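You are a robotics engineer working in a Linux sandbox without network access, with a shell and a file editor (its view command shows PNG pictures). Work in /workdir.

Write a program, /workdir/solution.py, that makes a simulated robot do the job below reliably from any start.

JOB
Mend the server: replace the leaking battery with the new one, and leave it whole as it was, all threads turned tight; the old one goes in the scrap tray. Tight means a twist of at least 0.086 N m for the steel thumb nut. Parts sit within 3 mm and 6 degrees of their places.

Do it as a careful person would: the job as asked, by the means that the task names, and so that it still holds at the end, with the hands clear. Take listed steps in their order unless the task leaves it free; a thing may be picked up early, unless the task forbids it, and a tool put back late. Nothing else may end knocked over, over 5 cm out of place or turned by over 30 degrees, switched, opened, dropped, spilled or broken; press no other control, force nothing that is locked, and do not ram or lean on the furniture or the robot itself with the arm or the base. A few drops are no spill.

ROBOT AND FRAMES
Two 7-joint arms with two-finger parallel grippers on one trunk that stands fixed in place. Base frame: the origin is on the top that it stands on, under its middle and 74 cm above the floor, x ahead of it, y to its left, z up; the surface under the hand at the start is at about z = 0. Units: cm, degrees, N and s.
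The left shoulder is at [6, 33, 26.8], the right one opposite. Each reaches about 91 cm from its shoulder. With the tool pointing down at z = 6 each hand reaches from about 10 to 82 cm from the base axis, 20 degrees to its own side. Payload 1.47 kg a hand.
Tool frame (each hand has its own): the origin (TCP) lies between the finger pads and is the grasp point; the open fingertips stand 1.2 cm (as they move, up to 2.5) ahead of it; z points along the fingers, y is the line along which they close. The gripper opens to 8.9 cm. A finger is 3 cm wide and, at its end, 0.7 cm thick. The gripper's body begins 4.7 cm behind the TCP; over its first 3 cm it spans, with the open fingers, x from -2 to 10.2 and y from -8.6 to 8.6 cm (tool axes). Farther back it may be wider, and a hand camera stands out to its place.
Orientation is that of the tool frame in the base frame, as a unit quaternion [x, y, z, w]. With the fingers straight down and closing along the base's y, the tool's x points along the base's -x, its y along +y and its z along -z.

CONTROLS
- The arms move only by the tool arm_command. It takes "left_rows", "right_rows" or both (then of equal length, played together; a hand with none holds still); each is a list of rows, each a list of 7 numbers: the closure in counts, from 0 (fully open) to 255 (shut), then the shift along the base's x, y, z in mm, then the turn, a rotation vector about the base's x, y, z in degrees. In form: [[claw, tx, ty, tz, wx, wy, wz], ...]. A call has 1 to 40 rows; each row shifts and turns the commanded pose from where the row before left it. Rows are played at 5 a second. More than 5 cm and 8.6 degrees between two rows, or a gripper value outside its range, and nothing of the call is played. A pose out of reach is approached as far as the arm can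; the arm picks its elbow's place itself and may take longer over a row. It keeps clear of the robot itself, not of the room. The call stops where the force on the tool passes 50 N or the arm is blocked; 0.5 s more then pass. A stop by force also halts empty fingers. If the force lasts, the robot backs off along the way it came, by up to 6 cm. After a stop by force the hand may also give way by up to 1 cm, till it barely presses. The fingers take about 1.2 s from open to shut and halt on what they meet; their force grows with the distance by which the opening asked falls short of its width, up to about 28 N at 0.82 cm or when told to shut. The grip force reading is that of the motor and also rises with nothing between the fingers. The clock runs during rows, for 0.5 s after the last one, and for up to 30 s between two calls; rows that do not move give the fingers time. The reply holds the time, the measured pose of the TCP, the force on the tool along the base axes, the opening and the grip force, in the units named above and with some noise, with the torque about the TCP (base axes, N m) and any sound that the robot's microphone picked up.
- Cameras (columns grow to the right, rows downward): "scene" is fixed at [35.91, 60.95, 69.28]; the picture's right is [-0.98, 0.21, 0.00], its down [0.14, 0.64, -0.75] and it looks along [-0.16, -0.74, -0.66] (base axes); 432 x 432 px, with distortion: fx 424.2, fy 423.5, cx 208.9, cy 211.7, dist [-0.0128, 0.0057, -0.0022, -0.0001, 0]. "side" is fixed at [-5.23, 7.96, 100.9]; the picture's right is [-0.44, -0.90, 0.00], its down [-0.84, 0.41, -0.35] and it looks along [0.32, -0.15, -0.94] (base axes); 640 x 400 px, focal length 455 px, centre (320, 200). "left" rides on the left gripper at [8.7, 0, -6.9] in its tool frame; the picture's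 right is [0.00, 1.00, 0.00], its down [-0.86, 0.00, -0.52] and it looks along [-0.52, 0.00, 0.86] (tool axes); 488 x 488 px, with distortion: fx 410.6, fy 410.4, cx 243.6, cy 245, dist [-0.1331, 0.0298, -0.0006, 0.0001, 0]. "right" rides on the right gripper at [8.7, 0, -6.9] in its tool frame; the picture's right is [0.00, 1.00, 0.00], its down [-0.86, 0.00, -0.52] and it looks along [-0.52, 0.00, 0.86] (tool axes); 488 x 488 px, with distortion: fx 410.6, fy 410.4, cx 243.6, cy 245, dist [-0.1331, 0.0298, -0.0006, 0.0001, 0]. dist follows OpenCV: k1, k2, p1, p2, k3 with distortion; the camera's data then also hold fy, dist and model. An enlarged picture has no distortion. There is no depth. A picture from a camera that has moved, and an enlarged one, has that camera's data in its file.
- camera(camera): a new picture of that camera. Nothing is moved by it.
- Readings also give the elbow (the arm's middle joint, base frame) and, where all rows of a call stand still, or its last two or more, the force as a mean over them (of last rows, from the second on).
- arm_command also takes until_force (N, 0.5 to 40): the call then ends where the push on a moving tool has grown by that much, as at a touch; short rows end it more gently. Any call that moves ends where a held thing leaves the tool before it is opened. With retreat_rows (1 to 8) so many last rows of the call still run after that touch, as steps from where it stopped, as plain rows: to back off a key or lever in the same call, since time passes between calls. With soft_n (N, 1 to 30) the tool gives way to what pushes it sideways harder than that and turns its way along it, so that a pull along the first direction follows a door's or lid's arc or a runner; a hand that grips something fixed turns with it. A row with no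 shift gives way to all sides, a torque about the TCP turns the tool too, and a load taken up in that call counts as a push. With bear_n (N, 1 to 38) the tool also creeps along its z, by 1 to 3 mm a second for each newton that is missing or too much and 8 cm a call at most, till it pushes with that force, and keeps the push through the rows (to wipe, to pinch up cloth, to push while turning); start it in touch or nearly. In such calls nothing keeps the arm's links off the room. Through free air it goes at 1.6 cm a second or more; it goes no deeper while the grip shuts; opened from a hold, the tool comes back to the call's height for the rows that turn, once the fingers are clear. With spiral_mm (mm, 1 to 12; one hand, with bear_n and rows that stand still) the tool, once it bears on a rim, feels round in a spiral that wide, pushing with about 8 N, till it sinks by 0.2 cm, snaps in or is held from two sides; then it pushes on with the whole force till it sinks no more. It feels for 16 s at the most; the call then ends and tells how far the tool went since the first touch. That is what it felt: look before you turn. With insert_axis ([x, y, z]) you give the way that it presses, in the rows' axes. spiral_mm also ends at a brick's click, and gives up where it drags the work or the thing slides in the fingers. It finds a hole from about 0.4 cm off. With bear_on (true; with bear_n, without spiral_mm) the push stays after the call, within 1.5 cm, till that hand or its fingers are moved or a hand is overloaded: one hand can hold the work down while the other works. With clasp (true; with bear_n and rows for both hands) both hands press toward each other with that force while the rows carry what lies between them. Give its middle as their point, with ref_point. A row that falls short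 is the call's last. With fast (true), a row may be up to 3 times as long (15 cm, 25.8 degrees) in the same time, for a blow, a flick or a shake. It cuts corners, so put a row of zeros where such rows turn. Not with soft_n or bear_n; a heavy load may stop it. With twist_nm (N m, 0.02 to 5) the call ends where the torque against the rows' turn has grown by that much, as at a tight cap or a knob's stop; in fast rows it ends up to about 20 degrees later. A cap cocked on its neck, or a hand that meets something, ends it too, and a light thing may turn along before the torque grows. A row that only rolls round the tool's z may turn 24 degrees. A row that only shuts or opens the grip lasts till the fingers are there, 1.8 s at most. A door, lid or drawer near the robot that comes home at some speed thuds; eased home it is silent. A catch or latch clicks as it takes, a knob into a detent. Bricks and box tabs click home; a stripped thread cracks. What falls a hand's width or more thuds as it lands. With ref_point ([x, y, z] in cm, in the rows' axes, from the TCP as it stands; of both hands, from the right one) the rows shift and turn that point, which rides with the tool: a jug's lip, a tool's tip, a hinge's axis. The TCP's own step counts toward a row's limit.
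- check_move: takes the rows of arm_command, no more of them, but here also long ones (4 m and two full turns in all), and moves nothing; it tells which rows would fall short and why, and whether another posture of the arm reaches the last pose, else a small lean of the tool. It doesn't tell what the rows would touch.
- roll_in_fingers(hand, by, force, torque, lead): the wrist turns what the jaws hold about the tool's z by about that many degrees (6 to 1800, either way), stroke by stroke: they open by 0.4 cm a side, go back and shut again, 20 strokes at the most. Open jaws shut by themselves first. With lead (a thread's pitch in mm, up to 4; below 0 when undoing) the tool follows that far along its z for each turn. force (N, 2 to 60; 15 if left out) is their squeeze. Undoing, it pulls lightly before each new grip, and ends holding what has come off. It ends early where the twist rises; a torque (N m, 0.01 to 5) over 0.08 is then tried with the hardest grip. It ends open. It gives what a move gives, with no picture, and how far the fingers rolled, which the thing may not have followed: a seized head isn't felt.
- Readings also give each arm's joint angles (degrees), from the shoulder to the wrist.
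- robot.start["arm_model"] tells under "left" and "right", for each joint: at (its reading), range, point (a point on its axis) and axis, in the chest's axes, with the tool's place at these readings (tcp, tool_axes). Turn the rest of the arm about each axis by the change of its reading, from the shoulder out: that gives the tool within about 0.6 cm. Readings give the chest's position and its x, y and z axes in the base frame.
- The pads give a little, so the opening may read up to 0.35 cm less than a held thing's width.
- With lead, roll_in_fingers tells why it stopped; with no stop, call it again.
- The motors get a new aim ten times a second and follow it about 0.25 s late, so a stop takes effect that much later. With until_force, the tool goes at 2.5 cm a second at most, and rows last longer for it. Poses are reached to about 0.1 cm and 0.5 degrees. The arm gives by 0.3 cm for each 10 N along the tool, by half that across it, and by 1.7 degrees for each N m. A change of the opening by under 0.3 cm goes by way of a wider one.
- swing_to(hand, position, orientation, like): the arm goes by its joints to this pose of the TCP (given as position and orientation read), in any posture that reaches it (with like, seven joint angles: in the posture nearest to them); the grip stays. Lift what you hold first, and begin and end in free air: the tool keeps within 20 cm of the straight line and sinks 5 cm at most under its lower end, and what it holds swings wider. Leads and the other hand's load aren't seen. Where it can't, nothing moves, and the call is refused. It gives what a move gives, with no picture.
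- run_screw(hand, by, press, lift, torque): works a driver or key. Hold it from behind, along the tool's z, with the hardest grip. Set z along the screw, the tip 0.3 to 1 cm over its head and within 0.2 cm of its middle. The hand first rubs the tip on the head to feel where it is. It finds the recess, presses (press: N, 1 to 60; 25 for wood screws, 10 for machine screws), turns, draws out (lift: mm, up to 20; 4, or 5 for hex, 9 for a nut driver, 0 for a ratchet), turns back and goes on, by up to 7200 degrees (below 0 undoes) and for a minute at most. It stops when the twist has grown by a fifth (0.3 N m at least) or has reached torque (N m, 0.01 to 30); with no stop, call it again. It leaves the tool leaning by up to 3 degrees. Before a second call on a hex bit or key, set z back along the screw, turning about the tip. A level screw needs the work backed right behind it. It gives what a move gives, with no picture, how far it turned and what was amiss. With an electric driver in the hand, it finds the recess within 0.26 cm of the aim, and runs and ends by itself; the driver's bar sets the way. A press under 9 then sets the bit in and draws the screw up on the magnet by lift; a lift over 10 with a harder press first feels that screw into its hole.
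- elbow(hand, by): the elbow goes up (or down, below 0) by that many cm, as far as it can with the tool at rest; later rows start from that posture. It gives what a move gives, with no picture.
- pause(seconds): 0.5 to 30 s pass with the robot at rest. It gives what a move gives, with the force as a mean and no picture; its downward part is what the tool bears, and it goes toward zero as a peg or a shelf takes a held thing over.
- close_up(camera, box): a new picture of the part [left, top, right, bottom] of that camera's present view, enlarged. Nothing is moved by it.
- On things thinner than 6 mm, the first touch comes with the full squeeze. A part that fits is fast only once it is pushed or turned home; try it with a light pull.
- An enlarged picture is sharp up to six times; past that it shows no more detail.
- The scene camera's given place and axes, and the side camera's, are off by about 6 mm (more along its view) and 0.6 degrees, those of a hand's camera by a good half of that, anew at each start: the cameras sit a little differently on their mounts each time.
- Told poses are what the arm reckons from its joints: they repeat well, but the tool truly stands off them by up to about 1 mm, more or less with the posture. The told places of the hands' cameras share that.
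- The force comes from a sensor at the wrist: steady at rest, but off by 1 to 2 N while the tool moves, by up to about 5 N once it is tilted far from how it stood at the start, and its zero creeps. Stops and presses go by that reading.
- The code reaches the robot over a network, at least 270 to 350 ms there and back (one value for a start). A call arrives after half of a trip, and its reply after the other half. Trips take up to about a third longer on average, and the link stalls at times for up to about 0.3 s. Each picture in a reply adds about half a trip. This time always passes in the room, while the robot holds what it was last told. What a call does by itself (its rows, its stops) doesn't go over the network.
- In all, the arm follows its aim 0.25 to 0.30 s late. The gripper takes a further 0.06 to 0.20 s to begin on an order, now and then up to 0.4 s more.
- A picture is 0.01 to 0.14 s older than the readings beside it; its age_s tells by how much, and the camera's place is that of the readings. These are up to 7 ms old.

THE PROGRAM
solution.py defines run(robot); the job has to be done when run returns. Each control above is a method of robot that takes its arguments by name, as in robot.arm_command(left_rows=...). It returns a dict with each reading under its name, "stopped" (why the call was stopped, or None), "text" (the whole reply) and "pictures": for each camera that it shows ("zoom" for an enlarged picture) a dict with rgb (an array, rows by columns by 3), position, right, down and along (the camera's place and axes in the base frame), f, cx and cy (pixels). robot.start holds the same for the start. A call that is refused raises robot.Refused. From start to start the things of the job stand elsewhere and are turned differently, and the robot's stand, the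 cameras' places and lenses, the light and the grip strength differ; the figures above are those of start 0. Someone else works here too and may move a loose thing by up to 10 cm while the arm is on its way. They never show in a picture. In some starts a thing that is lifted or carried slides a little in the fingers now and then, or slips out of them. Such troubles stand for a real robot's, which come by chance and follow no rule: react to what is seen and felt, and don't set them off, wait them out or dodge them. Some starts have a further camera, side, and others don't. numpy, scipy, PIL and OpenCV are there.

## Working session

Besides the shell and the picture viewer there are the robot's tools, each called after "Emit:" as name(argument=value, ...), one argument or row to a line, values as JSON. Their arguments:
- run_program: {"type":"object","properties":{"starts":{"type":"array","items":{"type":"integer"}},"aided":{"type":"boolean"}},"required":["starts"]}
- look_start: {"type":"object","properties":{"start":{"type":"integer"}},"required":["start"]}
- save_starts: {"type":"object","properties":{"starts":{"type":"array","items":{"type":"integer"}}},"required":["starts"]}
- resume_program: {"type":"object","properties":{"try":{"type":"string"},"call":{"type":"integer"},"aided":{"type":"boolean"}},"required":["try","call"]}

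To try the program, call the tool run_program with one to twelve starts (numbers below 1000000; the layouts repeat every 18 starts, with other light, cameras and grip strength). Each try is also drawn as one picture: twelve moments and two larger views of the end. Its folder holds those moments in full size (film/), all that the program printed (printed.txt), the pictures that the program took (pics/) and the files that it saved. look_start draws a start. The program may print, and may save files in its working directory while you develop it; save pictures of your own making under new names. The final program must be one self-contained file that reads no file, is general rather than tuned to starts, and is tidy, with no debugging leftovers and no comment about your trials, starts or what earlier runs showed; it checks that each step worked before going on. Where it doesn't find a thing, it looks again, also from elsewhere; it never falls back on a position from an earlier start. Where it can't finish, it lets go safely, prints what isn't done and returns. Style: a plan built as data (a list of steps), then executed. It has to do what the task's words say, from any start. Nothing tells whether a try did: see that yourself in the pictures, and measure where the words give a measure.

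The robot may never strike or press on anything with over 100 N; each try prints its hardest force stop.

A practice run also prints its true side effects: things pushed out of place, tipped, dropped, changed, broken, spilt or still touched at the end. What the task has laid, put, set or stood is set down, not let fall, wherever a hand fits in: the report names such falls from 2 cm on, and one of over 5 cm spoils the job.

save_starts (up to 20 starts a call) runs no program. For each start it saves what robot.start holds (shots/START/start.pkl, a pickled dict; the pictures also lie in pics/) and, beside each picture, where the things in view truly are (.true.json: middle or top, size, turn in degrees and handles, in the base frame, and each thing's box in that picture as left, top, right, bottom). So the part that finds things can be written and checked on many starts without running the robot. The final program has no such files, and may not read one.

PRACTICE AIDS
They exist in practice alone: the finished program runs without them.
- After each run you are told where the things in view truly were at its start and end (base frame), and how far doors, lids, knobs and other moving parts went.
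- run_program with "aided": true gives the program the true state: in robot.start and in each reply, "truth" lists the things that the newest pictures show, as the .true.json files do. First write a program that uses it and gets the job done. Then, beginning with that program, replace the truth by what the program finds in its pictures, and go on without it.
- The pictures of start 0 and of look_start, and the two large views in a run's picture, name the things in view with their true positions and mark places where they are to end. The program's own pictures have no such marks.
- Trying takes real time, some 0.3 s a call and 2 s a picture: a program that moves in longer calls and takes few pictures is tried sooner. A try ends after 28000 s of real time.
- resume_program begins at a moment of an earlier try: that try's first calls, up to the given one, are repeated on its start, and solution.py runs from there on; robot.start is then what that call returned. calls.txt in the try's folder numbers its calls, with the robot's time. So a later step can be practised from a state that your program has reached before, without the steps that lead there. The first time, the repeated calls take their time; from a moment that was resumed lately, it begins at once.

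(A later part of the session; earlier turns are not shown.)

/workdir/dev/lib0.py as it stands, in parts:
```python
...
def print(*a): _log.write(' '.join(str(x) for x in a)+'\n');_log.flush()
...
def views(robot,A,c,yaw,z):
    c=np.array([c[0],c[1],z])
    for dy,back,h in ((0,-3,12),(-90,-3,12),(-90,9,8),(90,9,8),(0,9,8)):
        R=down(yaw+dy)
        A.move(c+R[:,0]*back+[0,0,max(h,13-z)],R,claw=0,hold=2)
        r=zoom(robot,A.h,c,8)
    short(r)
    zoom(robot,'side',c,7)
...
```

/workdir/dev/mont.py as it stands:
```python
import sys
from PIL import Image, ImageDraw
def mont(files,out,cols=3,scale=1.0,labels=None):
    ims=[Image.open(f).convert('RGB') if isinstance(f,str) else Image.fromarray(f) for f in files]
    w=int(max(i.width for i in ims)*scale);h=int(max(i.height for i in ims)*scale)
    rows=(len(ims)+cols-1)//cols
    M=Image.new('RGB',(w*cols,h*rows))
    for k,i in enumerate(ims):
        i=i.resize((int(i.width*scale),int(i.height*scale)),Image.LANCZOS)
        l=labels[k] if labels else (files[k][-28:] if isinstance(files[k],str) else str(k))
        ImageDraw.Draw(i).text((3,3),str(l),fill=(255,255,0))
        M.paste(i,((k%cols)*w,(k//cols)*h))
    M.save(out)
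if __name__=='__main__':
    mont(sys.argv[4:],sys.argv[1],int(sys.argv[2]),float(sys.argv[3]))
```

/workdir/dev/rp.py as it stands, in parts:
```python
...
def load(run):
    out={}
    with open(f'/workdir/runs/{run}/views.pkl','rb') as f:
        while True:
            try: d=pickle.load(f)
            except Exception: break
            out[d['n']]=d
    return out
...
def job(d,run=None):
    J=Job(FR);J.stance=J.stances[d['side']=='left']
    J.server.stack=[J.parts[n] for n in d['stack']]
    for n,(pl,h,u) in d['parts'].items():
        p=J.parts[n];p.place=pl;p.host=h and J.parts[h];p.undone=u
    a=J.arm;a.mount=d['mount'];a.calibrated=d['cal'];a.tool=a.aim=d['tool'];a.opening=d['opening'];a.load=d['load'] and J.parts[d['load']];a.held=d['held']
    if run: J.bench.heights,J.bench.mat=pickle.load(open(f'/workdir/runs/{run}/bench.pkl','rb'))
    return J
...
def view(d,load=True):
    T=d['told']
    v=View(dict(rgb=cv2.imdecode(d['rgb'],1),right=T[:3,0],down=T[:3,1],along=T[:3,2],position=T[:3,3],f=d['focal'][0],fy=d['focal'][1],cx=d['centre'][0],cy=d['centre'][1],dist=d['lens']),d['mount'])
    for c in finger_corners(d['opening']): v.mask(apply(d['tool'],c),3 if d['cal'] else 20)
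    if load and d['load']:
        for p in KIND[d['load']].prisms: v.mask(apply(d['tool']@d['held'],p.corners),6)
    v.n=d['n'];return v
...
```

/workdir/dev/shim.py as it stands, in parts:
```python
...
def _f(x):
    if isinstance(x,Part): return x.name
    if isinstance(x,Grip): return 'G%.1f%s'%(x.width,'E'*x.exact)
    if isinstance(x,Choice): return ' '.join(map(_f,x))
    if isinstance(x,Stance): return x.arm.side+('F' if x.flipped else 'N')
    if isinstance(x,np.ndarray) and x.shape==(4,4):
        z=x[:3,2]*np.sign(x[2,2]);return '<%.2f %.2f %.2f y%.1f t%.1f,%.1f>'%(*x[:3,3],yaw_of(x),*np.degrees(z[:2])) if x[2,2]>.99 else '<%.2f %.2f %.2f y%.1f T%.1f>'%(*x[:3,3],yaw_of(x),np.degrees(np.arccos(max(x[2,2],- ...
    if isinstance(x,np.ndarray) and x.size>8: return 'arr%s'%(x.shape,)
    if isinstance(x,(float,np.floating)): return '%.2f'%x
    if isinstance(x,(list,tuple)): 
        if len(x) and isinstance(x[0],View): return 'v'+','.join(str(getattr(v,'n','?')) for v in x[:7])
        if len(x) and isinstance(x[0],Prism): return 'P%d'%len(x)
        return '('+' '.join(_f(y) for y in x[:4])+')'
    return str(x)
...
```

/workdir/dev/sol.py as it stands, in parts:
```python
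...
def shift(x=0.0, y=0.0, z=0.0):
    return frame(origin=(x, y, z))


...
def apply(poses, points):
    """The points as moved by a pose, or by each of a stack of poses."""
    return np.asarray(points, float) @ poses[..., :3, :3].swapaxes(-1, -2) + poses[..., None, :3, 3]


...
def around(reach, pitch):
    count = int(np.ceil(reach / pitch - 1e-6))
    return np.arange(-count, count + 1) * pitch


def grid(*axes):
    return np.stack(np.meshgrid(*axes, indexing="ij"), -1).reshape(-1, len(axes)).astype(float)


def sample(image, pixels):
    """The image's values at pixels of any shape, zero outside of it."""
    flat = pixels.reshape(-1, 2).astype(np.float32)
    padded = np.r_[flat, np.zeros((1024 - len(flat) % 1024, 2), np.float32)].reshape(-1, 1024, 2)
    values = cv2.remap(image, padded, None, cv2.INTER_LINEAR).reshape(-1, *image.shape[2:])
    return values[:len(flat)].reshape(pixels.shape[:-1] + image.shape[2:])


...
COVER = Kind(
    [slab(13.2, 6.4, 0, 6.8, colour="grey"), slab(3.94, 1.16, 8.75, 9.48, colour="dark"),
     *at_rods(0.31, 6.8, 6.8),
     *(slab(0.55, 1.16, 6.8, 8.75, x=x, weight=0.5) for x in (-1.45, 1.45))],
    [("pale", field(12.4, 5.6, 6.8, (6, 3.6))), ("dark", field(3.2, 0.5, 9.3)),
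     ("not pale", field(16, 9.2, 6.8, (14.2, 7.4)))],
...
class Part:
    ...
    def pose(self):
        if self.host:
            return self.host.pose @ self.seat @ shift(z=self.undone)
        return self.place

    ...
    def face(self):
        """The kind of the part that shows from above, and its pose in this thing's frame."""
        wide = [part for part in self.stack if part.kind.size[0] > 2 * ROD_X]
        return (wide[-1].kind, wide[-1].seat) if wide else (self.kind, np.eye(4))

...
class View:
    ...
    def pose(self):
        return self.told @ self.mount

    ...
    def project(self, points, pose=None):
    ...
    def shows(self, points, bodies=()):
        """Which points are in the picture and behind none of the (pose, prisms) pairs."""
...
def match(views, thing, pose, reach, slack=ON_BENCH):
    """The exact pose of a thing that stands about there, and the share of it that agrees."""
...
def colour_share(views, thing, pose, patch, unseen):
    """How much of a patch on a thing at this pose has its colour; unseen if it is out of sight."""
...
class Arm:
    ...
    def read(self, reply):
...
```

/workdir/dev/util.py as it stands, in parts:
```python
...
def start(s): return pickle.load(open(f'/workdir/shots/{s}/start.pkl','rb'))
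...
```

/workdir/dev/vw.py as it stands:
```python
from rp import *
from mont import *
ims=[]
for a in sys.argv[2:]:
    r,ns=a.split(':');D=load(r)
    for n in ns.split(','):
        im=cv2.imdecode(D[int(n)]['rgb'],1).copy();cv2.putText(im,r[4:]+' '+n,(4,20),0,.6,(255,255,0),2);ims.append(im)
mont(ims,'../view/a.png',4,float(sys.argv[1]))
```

```bash
cd /workdir/dev; sed -i "s/'E'\*x.exact/'E'*int(x.exact)/" shim.py; cat lg.sh; W=500 ./lg.sh 025_start24 30 44 'truth' | cut -c1-420; echo; W=500 ./lg.sh 025_start31 92 136 'truth|colour_share'| cut -c1-330
```

```text
#!/bin/bash
# lg.sh run from to [pattern to drop]
awk -v a=$2 -v b=$3 '{ if (match($0,/^  #[0-9]+/)) n=substr($1,2)+0; if (n>=a && n<=b) print }' /workdir/runs/$1/log.txt | grep -Ev "${4:-truth}" | sed "s/arm_c //; s/'until_force'/uf/; s/'twist_nm'/tw/; s/, /,/g; s/\['stops so far: [0-9]*'\]//" | cut -c1-${W:-200}
  #32 t54 r 11  <41.90 -29.90 32.95 y114.7 T179.8> w 8.88 F [0.0,-0.2,-0.1] Tz 0.0 q [59,-33,-40,122,-20,85,-90] el [2,-45,54]  
 > adopt leftN
  #35 t58 r 14  <35.71 -3.32 32.98 y45.0 T180.0> w 8.88 F [-0.4,-0.3,0.3] Tz 0.01 q [56,-12,-10,112,-2,79,2] el [6,-34,56]  
  #36 t61 swing r 0  <12.77 -21.30 114.65 y-119.7 T44.0> w 8.88 F [-0.7,-0.8,1.0] Tz -0.03 q [57,-9,1,23,3,30,-1] el [6,-32,57]  
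  #37 swing_to REFUSED it found no way there; nothing moved {'hand': 'left','position': [35.708484809835,3.2915151901650077,33.0],'like': [44.97938871322758,-11.500312493635748,-0.00012711167574072603,112.43729558830978,0.0,79.06325875962371,-0.01674514654306306],'orientation': [0.9238795325112867,-0.3826834323650897,0.0,0.0]}
 > recover
  #38 t63 r 1  <12.83 -21.24 114.69 y-119.6 T44.0> w 8.88 F [-0.9,-0.8,1.0] Tz -0.03 q [57,-8,1,23,3,30,-1] el [6,-32,57]  
  #39 t64 r 2  <12.83 -21.24 114.69 y-119.6 T44.0> w 8.88 F [-0.9,-0.9,0.9] Tz -0.04 q [57,-8,1,23,3,30,-1] el [6,-32,57]  
 > adopt rightN
  #40 CHECK right hand would fall short: row 4,5,6,7,8,9,10,11,12,13 (row 4: the arm is stretched; short by 2.3 cm and 7.0 degrees; another posture of the arm reaches the last pose)
!! SETBACK the right arm cannot reach there
 > recover
  #41 t66 r 1  <12.83 -21.24 114.69 y-119.6 T44.0> w 8.88 F [-0.8,-1.1,1.0] Tz -0.01 q [57,-8,1,23,3,30,-1] el [6,-32,57]  
  #42 t67 r 2  <12.83 -21.24 114.69 y-119.6 T44.0> w 8.88 F [-1.0,-1.0,1.0] Tz -0.04 q [57,-8,1,23,3,30,-1] el [6,-32,57]  
 > adopt rightN
  #43 CHECK right hand would fall short: row 4,5,6,7,8,9,10,11,12,13 (row 4: the arm is stretched; short by 2.3 cm and 7.0 degrees; another posture of the arm reaches the last pose)
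!! SETBACK the right arm cannot reach there
 > recover
  #44 t69 r 1  <12.83 -21.24 114.69 y-119.6 T44.0> w 8.88 F [-1.0,-0.9,0.9] Tz -0.04 q [57,-8,1,23,3,30,-1] el [6,-32,57]  

  #94 t143 l 18  <37.20 13.21 14.38 y-179.9 T179.7> w 8.89 F [0.2,-0.7,0.3] Tz 0.0 q [69,-15,-36,145,-12,48,-138] el [8,38,56]  
 = fit v71 P55 <36.15 13.27 0.00 y35.6 t0.0,0.0> -> (<36.37 13.32 -0.47 y35.4 t0.1,-0.0> 0.73) 
 = fit v75 P55 <35.86 12.72 0.00 y35.6 t0.0,0.0> -> (<35.73 12.90 -0.44 y35.5 t-0.1,0.1> 0.80) 
 = fit v79 P55 <36.32 13.04 0.00 y35.6 t0.0,0.0> -> (<36.49 12.93 -0.47 y35.3 t-0.0,-0.0> 0.75) 
 = fit v83 P55 <36.22 12.84 0.00 y37.3 t0.0,0.0> -> (<36.45 12.86 -0.47 y35.4 t-0.0,-0.0> 0.64) 
 = fit v87 P55 <35.90 12.62 0.00 y35.6 t0.0,0.0> -> (<35.87 12.67 -0.48 y35.4 t-0.0,-0.0> 0.72) 
 = fit v91 P55 <35.68 12.93 0.00 y35.6 t0.0,0.0> -> (<35.76 13.21 -0.47 y35.4 t0.0,0.1> 0.69) 
 = fit v95 P55 <35.99 13.16 0.00 y35.6 t0.0,0.0> -> (<36.36 13.29 -0.46 y35.4 t0.0,-0.1> 0.56) 
 = fit v71,75,79,83,87,91,95 P55 <36.09 13.01 0.00 y35.4 t0.0,0.0> -> (<36.09 13.01 -0.00 y35.4 t0.0,-0.0> 0.68) 
limit -45.0
== STEP unscrew the left nut and lay it aside call 95
 > adopt leftN
 > calibrate server
 > inspect server <40.57 16.19 10.62 y-155.9 T180.0>
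  #99 t149 l 8  <37.86 14.90 13.16 y-156.0 T179.8> w 8.89 F [-0.3,-0.5,0.7] Tz 0.0 q [64,-14,-34,146,-11,46,-118] el [8,37,56]  
 = fit v100 P55 <36.09 13.01 0.00 y-144.6 t0.0,0.0> -> (<36.11 13.04 -0.00 y-144.7 t-0.0,-0.0> 0.67) 
!! SETBACK the server is not where it was
 > recover
  #101 t150 l 1  <37.86 14.88 13.07 y-156.0 T179.8> w 8.89 F [-0.2,-0.4,0.6] Tz 0.01 q [64,-14,-34,146,-11,46,-118] el [8,37,56]  
  #102 t152 l 2  <37.86 14.88 13.07 y-156.0 T179.8> w 8.89 F [-0.1,-0.6,0.4] Tz 0.01 q [64,-14,-34,146,-11,46,-118] el [8,37,56]  
 > find server
 > views_round server 27
 > adopt leftN
  #105 t155 l 8  <29.09 12.94 26.85 y-179.9 T179.8> w 8.89 F [-0.1,-0.2,0.3] Tz 0.0 q [70,-37,-23,140,-14,75,-125] el [3,47,53]  
  #109 t160 l 18  <37.94 6.15 26.93 y-74.8 T179.8> w 8.89 F [0.1,-0.1,0.0] Tz 0.01 q [52,-12,-11,122,-2,69,-33] el [6,34,56]  
  #113 t166 l 16  <42.84 14.76 26.90 y15.2 T179.7> w 8.89 F [-0.1,-0.3,0.4] Tz 0.0 q [39,-13,-12,124,-2,69,44] el [6,35,56]  
  #117 t171 l 18  <32.57 19.01 26.90 y120.3 T179.7> w 8.89 F [-0.1,-0.5,0.2] Tz 0.0 q [21,-36,5,142,3,74,145] el [-6,37,54]  
 = views_round server 27 -> v106,110,114,118 
 = sightings v106,110,114,118 server [36.09 13.01] -> (<36.09 13.01 0.00 y36.0 t0.0,0.0>) 
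 = fit v118 P55 <36.09 13.01 0.00 y36.0 t0.0,0.0> -> (<36.10 13.04 -0.00 y35.3 t-0.0,-0.0> 0.76) 
 = fit v106 P55 <36.09 13.01 0.00 y36.0 t0.0,0.0> -> (<36.10 12.99 0.01 y35.4 t0.1,-0.1> 0.74) 
 = fit v114 P55 <36.09 13.01 0.00 y36.0 t0.0,0.0> -> (<36.12 13.00 0.01 y35.4 t-0.1,0.1> 0.80) 
 = found <36.12 13.00 0.01 y35.4 t-0.1,0.1> -> None 
 > adopt leftN
 > calibrate server
 > inspect server <40.58 16.20 10.64 y-155.9 T180.0>
  #122 t182 l 39  <37.83 14.88 13.24 y-155.8 T179.7> w 8.89 F [-0.2,-0.6,0.3] Tz 0.0 q [81,-18,-51,146,-20,47,-111] el [9,40,56]  
 = fit v123 P55 <36.12 13.00 0.00 y-144.6 t0.0,0.0> -> (<36.08 13.02 -0.01 y-144.6 t-0.0,-0.0> 0.67) 
!! SETBACK the server is not where it was
 > recover
  #124 t184 l 1  <37.82 14.88 13.25 y-155.7 T179.7> w 8.89 F [-0.2,-0.7,0.5] Tz 0.0 q [81,-18,-51,146,-20,47,-111] el [9,40,56]  
  #125 t185 l 2  <37.82 14.88 13.25 y-155.7 T179.7> w 8.89 F [0.0,-0.7,0.4] Tz 0.01 q [81,-18,-51,146,-20,47,-111] el [9,40,56]  
 > find server
 > views_round server 27
 > adopt rightN
  #127 t190 l 18  <35.68 3.20 33.07 y-44.8 T179.8> w 8.89 F [0.2,-0.8,0.0] Tz 0.0 q [69,-12,-21,112,-5,80,4] el [7,35,57]  
  #128 t192 swing l 0  <12.72 21.25 114.63 y120.2 T44.3> w 8.89 F [-0.4,-0.8,-0.4] Tz 0.06 q [63,-9,-1,24,-3,29,1] el [6,33,57]  
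  #129 swing_to REFUSED it found no way there; nothing moved {'hand': 'right','position': [35.688484809834996,-3.2815151901650026,33.0],'like': [45.00621596298135,-11.494758139518646,-0.002821915370441238,112.43404889582388,0.0,79.05985147923838,0.00911092897039909],'orientation': [0.9238795325112867,0.3826834323650897,0.0,0.0]}
 > recover
  #130 t194 l 1  <12.77 21.29 114.64 y120.0 T44.0> w 8.89 F [-0.4,-0.5,0.2] Tz 0.06 q [62,-10,-1,25,-2,29,1] el [6,33,57]  
  #131 t195 l 2  <12.76 21.29 114.64 y120.0 T44.0> w 8.89 F [-0.3,-0.4,0.2] Tz 0.04 q [62,-10,-1,25,-2,29,1] el [6,33,57]  
 > find server
 > views_round server 27
 > adopt rightN
  #132 CHECK left hand would fall short: row 5,6,7,8,9,10 (row 5: the arm is stretched; short by 3.7 cm and 11.0 degrees; another posture of the arm reaches the last pose)
!! SETBACK the left arm cannot reach there
 > recover
  #133 t196 l 1  <12.76 21.29 114.64 y120.0 T44.0> w 8.89 F [-0.3,-0.3,0.3] Tz 0.03 q [62,-10,-1,25,-2,29,1] el [6,33,57]  
  #134 t198 l 2  <12.76 21.29 114.64 y120.0 T44.0> w 8.89 F [-0.1,-0.5,-0.1] Tz 0.03 q [62,-10,-1,25,-2,29,1] el [6,33,57]  
 > find server
 > views_round server 27
 > adopt rightN
  #135 CHECK left hand would fall short: row 5,6,7,8,9,10 (row 5: the arm is stretched; short by 3.7 cm and 11.0 degrees; another posture of the arm reaches the last pose)
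!! SETBACK the left arm cannot reach there
 > recover
  #136 t199 l 1  <12.76 21.29 114.64 y120.0 T44.0> w 8.89 F [-0.5,-0.5,0.1] Tz 0.06 q [62,-10,-1,25,-2,29,1] el [6,33,57]  
```

```bash
cd /workdir/dev; python vw.py 0.6 025_start31:100,123 025_start23:117,140 025_start7:190; for r in 31 23 7; do grep -B3 "server is not where" ../runs/025_start$r/log.txt | grep -E "fit|colour" | cut -c1-150; done; python - <<'E'
from rp import *
for r,n in (('31',100),('23',117),('23',140),('7',190)):
    d=load('025_start'+r)[n];v=view(d);J=job(d);s=J.server
    pts=apply(s.pose@s.face[1],s.face[0].patches[0][1]);pts=pts[v.shows(pts,[s.body])]
    c=np.log(sample(v.rgb,v.project(pts))+10);print(r,n,len(pts),len(s.face[0].patches[0][1]),np.percentile(np.c_[c[:,1]-(c[:,0]+c[:,2])/2,(c[:,0]-c[:,2])/2,c.mean(1)],[10,50,90],axis=0).T.ravel())
E
```

```text
 = fit v100 P55 <36.09 13.01 0.00 y-144.6 t0.0,0.0> -> (<36.11 13.04 -0.00 y-144.7 t-0.0,-0.0> 0.67) 
 = colour_share v100 server <36.11 13.04 -0.00 y-144.7 t-0.0,-0.0> -> 0.00 
 = fit v123 P55 <36.12 13.00 0.00 y-144.6 t0.0,0.0> -> (<36.08 13.02 -0.01 y-144.6 t-0.0,-0.0> 0.67) 
 = colour_share v123 server <36.08 13.02 -0.01 y-144.6 t-0.0,-0.0> -> 0.03 
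 = fit v117 P55 <11.23 13.33 0.00 y-120.0 t0.0,0.0> -> (<11.20 13.28 -0.01 y-119.8 t0.0,-0.0> 0.65) 
 = colour_share v117 server <11.20 13.28 -0.01 y-119.8 t0.0,-0.0> -> 0.00 
 = fit v140 P55 <11.25 13.33 0.00 y-120.0 t0.0,0.0> -> (<11.20 13.29 0.01 y-119.8 t-0.0,-0.0> 0.66) 
 = colour_share v140 server <11.20 13.29 0.01 y-119.8 t-0.0,-0.0> -> 0.01 
 = fit v228 P55 <11.30 13.36 0.00 y-119.9 t0.0,0.0> -> (<11.21 13.36 0.01 y-120.0 t0.0,-0.0> 0.60) 
 = colour_share v228 server <11.21 13.36 0.01 y-120.0 t0.0,-0.0> -> 0.00 
 = fit v259 P55 <11.30 13.39 0.00 y-119.9 t0.0,0.0> -> (<11.20 13.38 0.00 y-120.0 t0.0,-0.0> 0.58) 
 = colour_share v259 server <11.20 13.38 0.00 y-120.0 t0.0,-0.0> -> 0.05 
 = fit v290 P55 <11.30 13.37 0.00 y-119.9 t0.0,0.0> -> (<11.18 13.30 0.01 y-119.9 t-0.0,-0.0> 0.66) 
 = colour_share v290 server <11.18 13.30 0.01 y-119.9 t-0.0,-0.0> -> 0.00 
 = fit v190 P35 <27.15 16.98 0.00 y-140.6 t0.0,0.0> -> (<27.16 16.95 -0.06 y-140.7 t0.0,-0.0> 0.42) 
31 100 297 354 [0.01 0.02 0.03 0.16 0.17 0.19 4.97 5.28 5.43]
23 117 251 354 [0.01 0.02 0.03 0.15 0.15 0.16 4.99 5.22 5.33]
23 140 251 354 [0.01 0.02 0.02 0.15 0.15 0.16 5.06 5.27 5.37]
7 190 122 140 [-1.01 -0.81 -0.27 -0.19 -0.16  0.01  3.98  4.3   4.61]
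```

View /workdir/view/a.png

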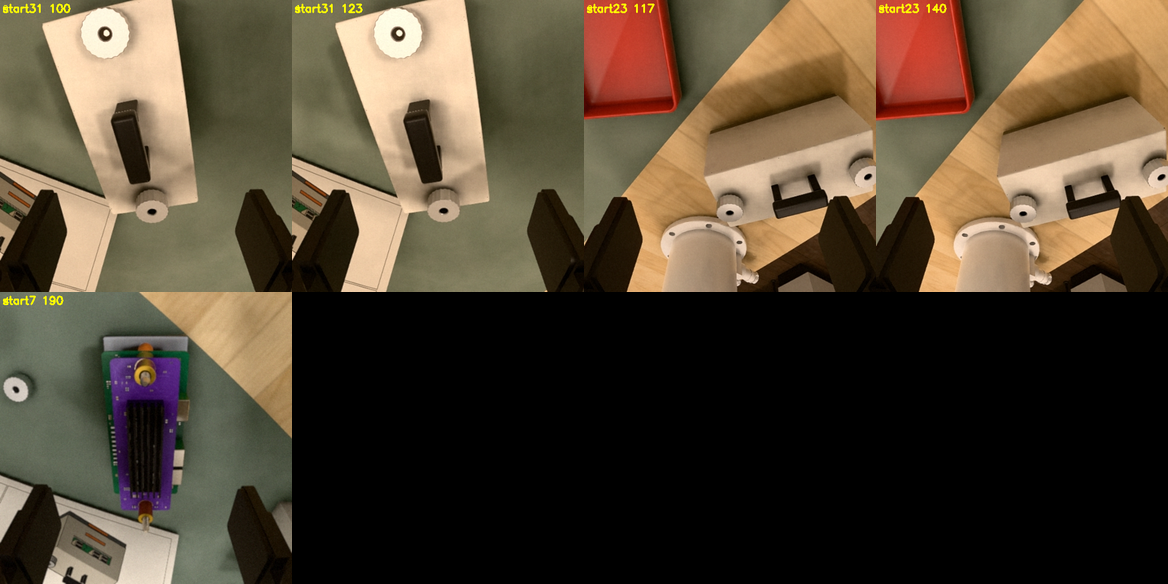

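```bash
cd /workdir/dev; cat > t20.py <<'E'
from rp import *
import glob,os
def gwl(rgb):
    c=np.log(rgb+10);return np.stack([c[...,1]-(c[...,0]+c[...,2])/2,(c[...,0]-c[...,2])/2,c.mean(-1)],-1)
seen=set();rows=[]
for r in sorted(glob.glob('../runs/02[0-5]_*'),reverse=True):
    s=r.split('_')[-1]
    if s in seen or not os.path.exists(r+'/views.pkl'): continue
    D=load(r.split('/')[-1]);ds=list(D.values())
    pl=[d['parts']['server'][0] for d in ds if d['parts']['server'][0] is not None]
    if not pl: continue
    seen.add(s)
    for side in ('left','right'):
        W=[];M=[];C=[];per=[]
        for d in ds:
            if d['side']!=side or d['cal'] or 'cover' not in d['stack']: continue
            v=view(d);c=gwl(cv2.GaussianBlur(v.rgb,(0,0),1.2));x=c[v.clear>0][::7]
            w=x[(x[:,1]>.18)&(abs(x[:,0]-.12)<.08)&(x[:,2]>4.4)&(x[:,1]<.55)];W.append(w)
            if len(w)>3000: per.append(np.median(w[:,1]))
            M.append(x[(x[:,1]<.17)&(abs(x[:,0]-.17)<.09)&(x[:,2]>3.9)&(x[:,1]>-.15)])
            pts=apply(pl[0]@shift(z=1),COVER.patches[0][1]);pts=pts[v.shows(pts)];C.append(sample(c,v.project(pts)))
        W,M,C=[np.concatenate(a) for a in (W,M,C)]
        if len(C): rows.append([int(s[5:]),*np.median(W,0),*np.median(M,0),*np.median(C,0),np.std(per)])
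rows=np.array(rows);rows=rows[np.argsort(rows[:,8])];print(len(rows));print(rows[list(range(0,len(rows)-3,4))+[-3,-2,-1]]);print(rows.mean(0),rows.std(0))
print('cover-wood',(rows[:,7:9]-rows[:,1:3]).mean(0).round(3).tolist(),(rows[:,7:9]-rows[:,1:3]).std(0).round(3).tolist(),'cover-mat',(rows[:,7:9]-rows[:,4:6]).mean(0).round(3).tolist(),(rows[:,7:9]-rows[:,4:6]).std(0).round(3).tolist())
E
python t20.py; ls ../shots | wc -l
```

```text
54
[[44.    0.09  0.2   5.    0.11 -0.07  4.89  0.02 -0.03  5.43  0.01]
 [44.    0.08  0.22  4.97  0.11 -0.02  4.61  0.01  0.01  5.38  0.02]
 [52.    0.07  0.22  5.01  0.11 -0.01  4.54  0.    0.02  5.26  0.01]
 [27.    0.07  0.22  5.12  0.11 -0.01  4.65  0.01  0.03  5.32  0.01]
 [38.    0.07  0.24  5.04  0.1   0.01  4.74  0.01  0.04  5.28  0.02]
 [35.    0.08  0.25  5.09  0.1   0.02  4.82  0.01  0.05  5.39  0.02]
 [20.    0.09  0.28  4.97  0.11  0.04  4.7   0.02  0.05  5.39  0.02]
 [37.    0.07  0.26  4.89  0.11  0.04  4.46  0.01  0.06  5.08  0.02]
 [33.    0.08  0.26  5.09  0.11  0.04  4.7   0.01  0.07  5.37  0.02]
 [18.    0.08  0.26  5.08  0.11  0.05  4.72  0.02  0.07  5.32  0.01]
 [26.    0.09  0.29  4.93  0.12  0.06  4.59  0.02  0.07  5.35  0.02]
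 [39.    0.09  0.3   5.17  0.11  0.07  4.87  0.02  0.09  5.43  0.02]
 [46.    0.11  0.3   5.13  0.14  0.1   4.69  0.04  0.11  5.17  0.01]
 [46.    0.15  0.34  5.08  0.18  0.13  4.7   0.08  0.14  5.33  0.01]
 [23.    0.08  0.35  5.02  0.11  0.14  4.72  0.02  0.15  5.26  0.02]
 [31.    0.08  0.35  5.09  0.12  0.15  4.68  0.02  0.16  5.35  0.04]]
[32.59  0.09  0.26  5.05  0.12  0.04  4.69  0.02  0.06  5.31  0.02] [11.9   0.02  0.04  0.11  0.02  0.04  0.11  0.01  0.04  0.11  0.01]
cover-wood [-0.068, -0.204] [0.007, 0.015] cover-mat [-0.098, 0.021] [0.007, 0.009]
18
```

```bash
cd /workdir/dev; cat > t21.py <<'E'
import glob,re,collections,sys,numpy as np
S=collections.defaultdict(list)
for r in [x for a in sys.argv[1:] for x in glob.glob(f'../runs/{a}_*')]:
    L=open(r+'/log.txt').read().split('\n')
    for i,l in enumerate(L):
        if l.startswith(' > inspect'):
            for j in range(i+1,min(i+8,len(L))):
                m=re.match(r' = fit (v\d+) (P\d+) <(\S+) (\S+) .*-> \(<(\S+) (\S+) .*> (\S+)\)',L[j])
                if m:
                    bad=any('not where' in x for x in L[j+1:j+3]);c=re.match(r' = colour_share.*-> (\S+)',L[j+1])
                    S[l[11:].split(' <')[0]+m[2]].append((float(m[7]),float(c[1]) if c else -1,bad));break
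for k,v in sorted(S.items()):
    ok=np.array([x[:2] for x in v if not x[2]]);print(k,len(ok),np.sort(ok[:,0])[:4],np.median(ok[:,0]),'like',np.sort(ok[:,1])[:3],'bad',[x[:2] for x in v if x[2]][:8])
E
python t21.py 020 023 025; cat > t22.py <<'E'
from rp import *
import glob
B=np.array([(.115,.03),(.085,.25)])
def gw(rgb):
    c=np.log(cv2.GaussianBlur(np.float32(rgb),(0,0),1.2)+10)[::3,::3].reshape(-1,3);return np.c_[c[:,1]-(c[:,0]+c[:,2])/2,(c[:,0]-c[:,2])/2][c.mean(1)>4]
for s in range(18):
    st=start(s);o=[]
    for side in ('left','right'):
        x=gw(st['pictures'][side]['rgb']);C=grid(around(.06,.01),around(.14,.01))
        sc=np.array([[(abs(x-b-c)<(.02,.03)).all(1).mean() for c in C] for b in B]);k=np.sqrt(sc).sum(0).argmax();o.append((C[k],sc[:,k]))
    print(s,*o[0],'|',*o[1])
E
python t22.py
```

```text
battery clampP7 11 [0.48 0.52 0.54 0.55] 0.55 like [0.97 0.97 0.97] bad [(0.33, -1), (0.28, -1), (0.29, -1), (0.24, -1), (0.2, -1), (0.16, -1)]
coverP6 10 [0.71 0.75 0.76 0.78] 0.795 like [-1. -1. -1.] bad []
drive boardP6 7 [0.58 0.64 0.66 0.66] 0.66 like [0.91 0.92 0.93] bad []
leaking batteryP2 2 [0.57 0.67] 0.62 like [0.96 0.99] bad [(0.55, 0.0), (0.24, -1), (0.67, 0.0), (0.25, -1)]
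leaking batteryP3 9 [0.52 0.56 0.62 0.63] 0.66 like [0.56 0.6  0.97] bad []
left nutP4 10 [0.53 0.56 0.56 0.63] 0.685 like [0.59 0.59 0.6 ] bad []
left nutP7 6 [0.58 0.67 0.68 0.71] 0.6950000000000001 like [1. 1. 1.] bad []
main boardP9 7 [0.5  0.54 0.69 0.69] 0.69 like [0.48 0.69 0.73] bad [(0.31, -1), (0.22, -1), (0.14, -1)]
new batteryP2 43 [0.44 0.45 0.46 0.49] 0.65 like [-1. -1. -1.] bad [(0.11, -1)]
right nutP4 5 [0.7  0.79 0.83 0.83] 0.83 like [1. 1. 1.] bad []
right nutP7 2 [0.6  0.73] 0.665 like [-1. -1.] bad []
scrap trayP2 21 [0.5  0.51 0.51 0.51] 0.59 like [0.97 0.97 0.97] bad []
serverP10 12 [0.69 0.73 0.73 0.74] 0.765 like [0.7  0.97 0.99] bad []
serverP11 9 [0.64 0.68 0.69 0.7 ] 0.72 like [0.87 0.93 0.96] bad []
serverP12 24 [0.65 0.67 0.68 0.69] 0.72 like [0.84 0.92 0.94] bad []
serverP13 11 [0.65 0.66 0.68 0.68] 0.7 like [0.91 0.92 0.97] bad []
serverP18 9 [0.64 0.68 0.69 0.7 ] 0.7 like [0.96 0.96 0.97] bad []
serverP19 19 [0.58 0.6  0.61 0.62] 0.67 like [0.95 0.97 0.97] bad []
serverP20 10 [0.64 0.66 0.66 0.66] 0.6799999999999999 like [0.97 0.97 0.97] bad []
serverP27 9 [0.5  0.53 0.54 0.55] 0.64 like [0.61 0.75 0.76] bad []
serverP28 33 [0.45 0.54 0.56 0.56] 0.63 like [0.54 0.55 0.6 ] bad []
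serverP29 9 [0.44 0.55 0.56 0.58] 0.59 like [0.62 0.68 0.83] bad []
serverP33 11 [0.49 0.5  0.53 0.54] 0.56 like [0.91 0.92 0.92] bad []
serverP34 16 [0.47 0.49 0.54 0.55] 0.595 like [0.91 0.91 0.92] bad []
serverP35 11 [0.44 0.5  0.53 0.53] 0.57 like [0.92 0.92 0.92] bad [(0.42, -1)]
serverP39 11 [0.67 0.74 0.74 0.75] 0.76 like [0.98 0.98 0.99] bad []
serverP40 30 [0.69 0.7  0.7  0.7 ] 0.71 like [0.99 0.99 0.99] bad []
serverP41 9 [0.63 0.74 0.74 0.75] 0.76 like [0.99 0.99 1.  ] bad []
serverP43 11 [0.66 0.66 0.66 0.69] 0.72 like [0.92 0.96 0.97] bad []
serverP44 15 [0.59 0.61 0.62 0.63] 0.66 like [0.95 0.95 0.99] bad []
serverP47 20 [0.51 0.62 0.63 0.63] 0.695 like [0.9  0.93 0.94] bad []
serverP48 19 [0.45 0.46 0.51 0.55] 0.65 like [0.87 0.88 0.92] bad []
serverP54 11 [0.54 0.61 0.62 0.62] 0.66 like [0.93 0.95 0.96] bad []
serverP55 9 [0.53 0.55 0.6  0.61] 0.63 like [0.93 0.94 0.96] bad [(0.67, 0.0), (0.67, 0.03), (0.65, 0.0), (0.66, 0.01), (0.6, 0.0), (0.58, 0.05), (0.66, 0.0)]
0 [0.03 0.06] [0.49 0.01] | [0.01 0.09] [0.39 0.12]
1 [ 0.02 -0.06] [0.29 0.13] | [ 0.04 -0.01] [0.44 0.03]
2 [ 0.01 -0.02] [0.47 0.11] | [ 0.02 -0.01] [0.48 0.  ]
3 [ 0.01 -0.01] [0.46 0.09] | [0.01 0.01] [0.36 0.  ]
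4 [0.03 0.03] [0.53 0.02] | [0.01 0.02] [0.29 0.15]
5 [0.01 0.01] [0.44 0.06] | [0.03 0.04] [0.43 0.  ]
6 [0.03 0.05] [0.44 0.06] | [-0.05 -0.11] [0.   0.68]
7 [-0.01  0.  ] [0.27 0.12] | [0.02 0.03] [0.33 0.  ]
8 [ 0.   -0.02] [0.2  0.02] | [ 0.   -0.01] [0.36 0.17]
9 [ 0.02 -0.02] [0.35 0.1 ] | [0.02 0.05] [0.35 0.01]
10 [ 0.02 -0.05] [0.41 0.01] | [-0.01  0.02] [0.34 0.23]
11 [-0.02  0.04] [0.46 0.12] | [0.01 0.01] [0.11 0.47]
12 [0.04 0.03] [0.36 0.01] | [0.01 0.03] [0.27 0.24]
13 [0.   0.02] [0.47 0.07] | [-0.06 -0.14] [0.   0.63]
14 [ 0.02 -0.03] [0.4 0.1] | [-0.06  0.05] [0.57 0.  ]
15 [-0.06 -0.08] [0.59 0.  ] | [ 0.   -0.03] [0.46 0.11]
16 [0.02 0.04] [0.64 0.02] | [0.01 0.06] [0.33 0.06]
17 [ 0.02 -0.01] [0.33 0.11] | [0.03 0.03] [0.42 0.02]
```

```bash
cd /workdir/dev; grep -E "CHECK|adopt|SETBACK|inspect" ../runs/025_start23/log.txt | sed 's/hand would fall short: row//; s/[0-9]*, //g' | uniq | cut -c1-170 | awk 'NR<=60'
```

```text
 > adopt rightN
 > adopt leftN
 > adopt rightN
 > inspect server <13.97 18.10 10.62 y-48.9 T180.0>
!! SETBACK the server is not where it was
 > adopt rightN
 > inspect server <14.00 18.10 10.59 y-48.9 T180.0>
!! SETBACK the server is not where it was
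 > adopt leftN
 > adopt rightF
  #167 CHECK right  17 (row 16: the arm would meet the other arm; short by 0.3 cm and 0.0 degrees; another posture of the arm reaches the last pose)
  #168 CHECK right  17 (row 16: the arm would meet the other arm; short by 0.5 cm and 1.0 degrees; another posture of the arm reaches the last pose)
  #169 CHECK right  17 (row 16: the arm would meet the other arm; short by 0.5 cm and 0.0 degrees; another posture of the arm reaches the last pose)
  #170 CHECK right  17 (row 16: the arm would meet the other arm; short by 0.5 cm and 0.0 degrees; another posture of the arm reaches the last pose)
  #171 CHECK right  17 (row 16: the arm would meet the other arm; short by 0.5 cm and 0.0 degrees; another posture of the arm reaches the last pose)
  #172 CHECK right  17 (row 16: the arm would meet the other arm; short by 0.5 cm and 0.0 degrees; another posture of the arm reaches the last pose)
  #173 CHECK right  17 (row 16: the arm would meet the other arm; short by 0.5 cm and 0.0 degrees; another posture of the arm reaches the last pose)
  #174 CHECK right  17 (row 16: the arm would meet the other arm; short by 0.5 cm and 0.0 degrees; another posture of the arm reaches the last pose)
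  #175 CHECK right  17 (row 16: the arm would meet the other arm; short by 0.5 cm and 0.0 degrees; another posture of the arm reaches the last pose)
  #176 CHECK right  17 (row 16: the arm would meet the other arm; short by 0.5 cm and 0.0 degrees; another posture of the arm reaches the last pose)
  #177 CHECK right  17 (row 16: the arm would meet the other arm; short by 0.5 cm and 1.0 degrees; another posture of the arm reaches the last pose)
  #178 CHECK right  17 (row 16: the arm would meet the other arm; short by 0.3 cm and 0.0 degrees; another posture of the arm reaches the last pose)
  #179 CHECK right  17 (row 16: the arm would meet the other arm; short by 0.3 cm and 1.0 degrees; another posture of the arm reaches the last pose)
  #180 CHECK right  17 (row 16: the arm would meet the other arm; short by 0.3 cm and 1.0 degrees; another posture of the arm reaches the last pose)
  #181 CHECK right  17 (row 16: the arm would meet the other arm; short by 0.3 cm and 1.0 degrees; another posture of the arm reaches the last pose)
  #182 CHECK right  14 (row 14: the arm would meet the other arm; short by 2.2 cm and 5.0 degrees; another posture of the arm reaches the last pose)
  #183 CHECK right  16 (row 16: the arm would meet the other arm; short by 2.1 cm and 6.0 degrees; another posture of the arm reaches the last pose)
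  #184 CHECK right  17 (row 17: the arm would meet the other arm; short by 1.9 cm and 6.0 degrees; another posture of the arm reaches the last pose)
  #185 CHECK right  18 (row 18: the arm would meet the other arm; short by 2.0 cm and 6.0 degrees; another posture of the arm reaches the last pose)
  #186 CHECK right  19 (row 19: the arm would meet the other arm; short by 1.9 cm and 6.0 degrees; another posture of the arm reaches the last pose)
  #187 CHECK right  21 (row 21: the arm would meet the other arm; short by 1.9 cm and 7.0 degrees; another posture of the arm reaches the last pose)
  #188 CHECK right  22 (row 22: the arm would meet the other arm; short by 1.8 cm and 7.0 degrees; another posture of the arm reaches the last pose)
  #189 CHECK right  23 (row 23: the arm would meet the other arm; short by 1.7 cm and 7.0 degrees; another posture of the arm reaches the last pose)
  #190 CHECK right  24 (row 24: the arm would meet the other arm; short by 1.7 cm and 7.0 degrees; another posture of the arm reaches the last pose)
  #191 CHECK right  26 (row 26: the arm would meet the other arm; short by 1.6 cm and 8.0 degrees; another posture of the arm reaches the last pose)
!! SETBACK the right hand has no room to turn the left nut
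 > adopt rightF
  #194 CHECK right  17 (row 16: the arm would meet the other arm; short by 0.3 cm and 0.0 degrees; another posture of the arm reaches the last pose)
  #195 CHECK right  17 (row 16: the arm would meet the other arm; short by 0.5 cm and 1.0 degrees; another posture of the arm reaches the last pose)
  #196 CHECK right  17 (row 16: the arm would meet the other arm; short by 0.5 cm and 0.0 degrees; another posture of the arm reaches the last pose)
  #197 CHECK right  17 (row 16: the arm would meet the other arm; short by 0.5 cm and 0.0 degrees; another posture of the arm reaches the last pose)
  #198 CHECK right  17 (row 16: the arm would meet the other arm; short by 0.5 cm and 0.0 degrees; another posture of the arm reaches the last pose)
  #199 CHECK right  17 (row 16: the arm would meet the other arm; short by 0.5 cm and 0.0 degrees; another posture of the arm reaches the last pose)
  #200 CHECK right  17 (row 16: the arm would meet the other arm; short by 0.5 cm and 0.0 degrees; another posture of the arm reaches the last pose)
  #201 CHECK right  17 (row 16: the arm would meet the other arm; short by 0.5 cm and 0.0 degrees; another posture of the arm reaches the last pose)
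  #202 CHECK right  17 (row 16: the arm would meet the other arm; short by 0.5 cm and 0.0 degrees; another posture of the arm reaches the last pose)
  #203 CHECK right  17 (row 16: the arm would meet the other arm; short by 0.5 cm and 0.0 degrees; another posture of the arm reaches the last pose)
  #204 CHECK right  17 (row 16: the arm would meet the other arm; short by 0.5 cm and 1.0 degrees; another posture of the arm reaches the last pose)
  #205 CHECK right  17 (row 16: the arm would meet the other arm; short by 0.3 cm and 0.0 degrees; another posture of the arm reaches the last pose)
  #206 CHECK right  17 (row 16: the arm would meet the other arm; short by 0.3 cm and 1.0 degrees; another posture of the arm reaches the last pose)
  #207 CHECK right  17 (row 16: the arm would meet the other arm; short by 0.3 cm and 1.0 degrees; another posture of the arm reaches the last pose)
  #208 CHECK right  17 (row 16: the arm would meet the other arm; short by 0.3 cm and 1.0 degrees; another posture of the arm reaches the last pose)
  #209 CHECK right  14 (row 14: the arm would meet the other arm; short by 2.2 cm and 5.0 degrees; another posture of the arm reaches the last pose)
  #210 CHECK right  16 (row 16: the arm would meet the other arm; short by 2.1 cm and 6.0 degrees; another posture of the arm reaches the last pose)
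  #211 CHECK right  17 (row 17: the arm would meet the other arm; short by 1.9 cm and 6.0 degrees; another posture of the arm reaches the last pose)
  #212 CHECK right  18 (row 18: the arm would meet the other arm; short by 2.0 cm and 6.0 degrees; another posture of the arm reaches the last pose)
  #213 CHECK right  19 (row 19: the arm would meet the other arm; short by 1.9 cm and 6.0 degrees; another posture of the arm reaches the last pose)
  #214 CHECK right  21 (row 21: the arm would meet the other arm; short by 1.9 cm and 7.0 degrees; another posture of the arm reaches the last pose)
  #215 CHECK right  22 (row 22: the arm would meet the other arm; short by 1.8 cm and 7.0 degrees; another posture of the arm reaches the last pose)
  #216 CHECK right  23 (row 23: the arm would meet the other arm; short by 1.7 cm and 7.0 degrees; another posture of the arm reaches the last pose)
```

```bash
cd /workdir/dev; for s in 22 33 47; do echo "-- $s"; grep -E "CHECK|SETBACK|> inspect|> poise|> grasp|choose|STEP" ../runs/025_start$s/log.txt | grep -B3 -E "SETBACK.*(reach|get there)" | grep -v "^--\|cannot reach" | sed 's/hand would fall short: row//; s/[0-9]*, //g' | uniq | cut -c1-170; done
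```

```text
-- 22
 = choose new battery -> 5.04 rightF G3.7E <26.15 -26.06 0.96 y-72.4 t0.0,0.0> True 
 > inspect new battery <9.36 -18.70 3.37 y11.6 T180.0>
  #332 CHECK right  23 (row 23: the arm would meet the robot's body; short by 1.1 cm and 0.0 degrees; another posture of the arm reaches the last pose)
 = choose new battery -> 4.74 rightF G3.7E <26.15 -26.06 0.96 y-72.4 t0.0,0.0> True 
 > inspect new battery <9.36 -18.70 3.37 y11.6 T180.0>
  #335 CHECK right  23 (row 23: the arm would meet the robot's body; short by 2.0 cm and 0.0 degrees; another posture of the arm reaches the last pose)
-- 33
 > inspect new battery <21.27 -37.07 2.00 y-105.9 T180.0>
 > grasp new battery G7.0
  #344 CHECK right  4 (row 4: the arm would meet the robot's body; short by 0.4 cm and 0.0 degrees; no clear posture reaches the last pose from here; it does with the too
 > inspect new battery <21.28 -37.06 2.02 y-106.0 T180.0>
 > grasp new battery G7.0
  #353 CHECK right  4 (row 4: the arm would meet the robot's body; short by 0.6 cm and 0.0 degrees; no clear posture reaches the last pose from here; it does with the too
 > inspect new battery <20.86 -37.56 2.31 y74.1 T180.0>
 > grasp new battery G7.0
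  #359 CHECK right  4 (row 4: the arm would meet the robot's body; short by 0.6 cm and 0.0 degrees; no clear posture reaches the last pose from here; it does with the too
 > inspect new battery <21.05 -37.65 2.35 y74.7 T180.0>
 > grasp new battery G7.0
  #378 CHECK right  4 (row 4: the arm would meet the robot's body; short by 0.4 cm and 0.0 degrees; no clear posture reaches the last pose from here; it does with the too
 > inspect new battery <21.27 -37.17 2.52 y74.7 T150.0>
 > grasp new battery G7.0
  #384 CHECK right  4 (row 4: the arm would meet the robot's body; short by 0.4 cm and 0.0 degrees; another posture of the arm reaches the last pose)
-- 47
 > inspect server <21.57 -36.32 8.98 y-95.1 T180.0>
 > grasp drive board G2.2E
  #263 CHECK right  3 (row 3: the arm would meet the robot's body; short by 3.1 cm and 0.0 degrees; another posture of the arm reaches the last pose)
!! SETBACK the right arm did not get there
 = choose drive board -> 5.09 rightF G2.2E <14.00 -18.29 0.00 y150.0 t0.0,0.0> True 
 > inspect server <21.55 -36.30 8.91 y-95.2 T179.9>
  #281 CHECK right  18 (row 18: the arm would meet the robot's body; short by 2.0 cm and 0.0 degrees; another posture of the arm reaches the last pose)
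 = choose drive board -> 4.79 rightF G2.2E <14.00 -18.29 0.00 y150.0 t0.0,0.0> True 
 > inspect server <21.55 -36.30 8.91 y-95.2 T179.9>
  #284 CHECK right  20 (row 20: the arm would meet the robot's body; short by 0.8 cm and 0.0 degrees; another posture of the arm reaches the last pose)
 = choose main board -> 9.09 rightF G5.6E <14.00 -72.31 0.00 y120.0 t0.0,0.0> True 
 > inspect server <21.65 -36.31 6.03 y-95.0 T180.0>
  #309 CHECK right  24 (row 24: the arm would meet the robot's body; short by 2.7 cm and 0.0 degrees; another posture of the arm reaches the last pose)
 > inspect server <21.60 -36.33 5.51 y-94.8 T180.0>
 > grasp battery clamp G1.8E
  #337 CHECK right  7 (row 7: the arm would meet the robot's body; short by 1.0 cm and 0.0 degrees; another posture of the arm reaches the last pose)
 = choose leaking battery -> 2.91 rightF G3.7E <29.30 -56.70 0.29 y-170.5 t-0.0,-0.0> True 
 > inspect server <21.55 -36.33 4.34 y-94.7 T179.9>
  #362 CHECK right  13 (row 13: the arm would meet the robot's body; short by 0.7 cm and 0.0 degrees; another posture of the arm reaches the last pose)
 > inspect server <21.55 -36.33 4.34 y85.3 T179.9>
 > grasp leaking battery G3.7E
  #368 CHECK right  2 (row 2: the arm would meet the robot's body; short by 1.0 cm and 0.0 degrees; another posture of the arm reaches the last pose)
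!! SETBACK the right arm did not get there
```

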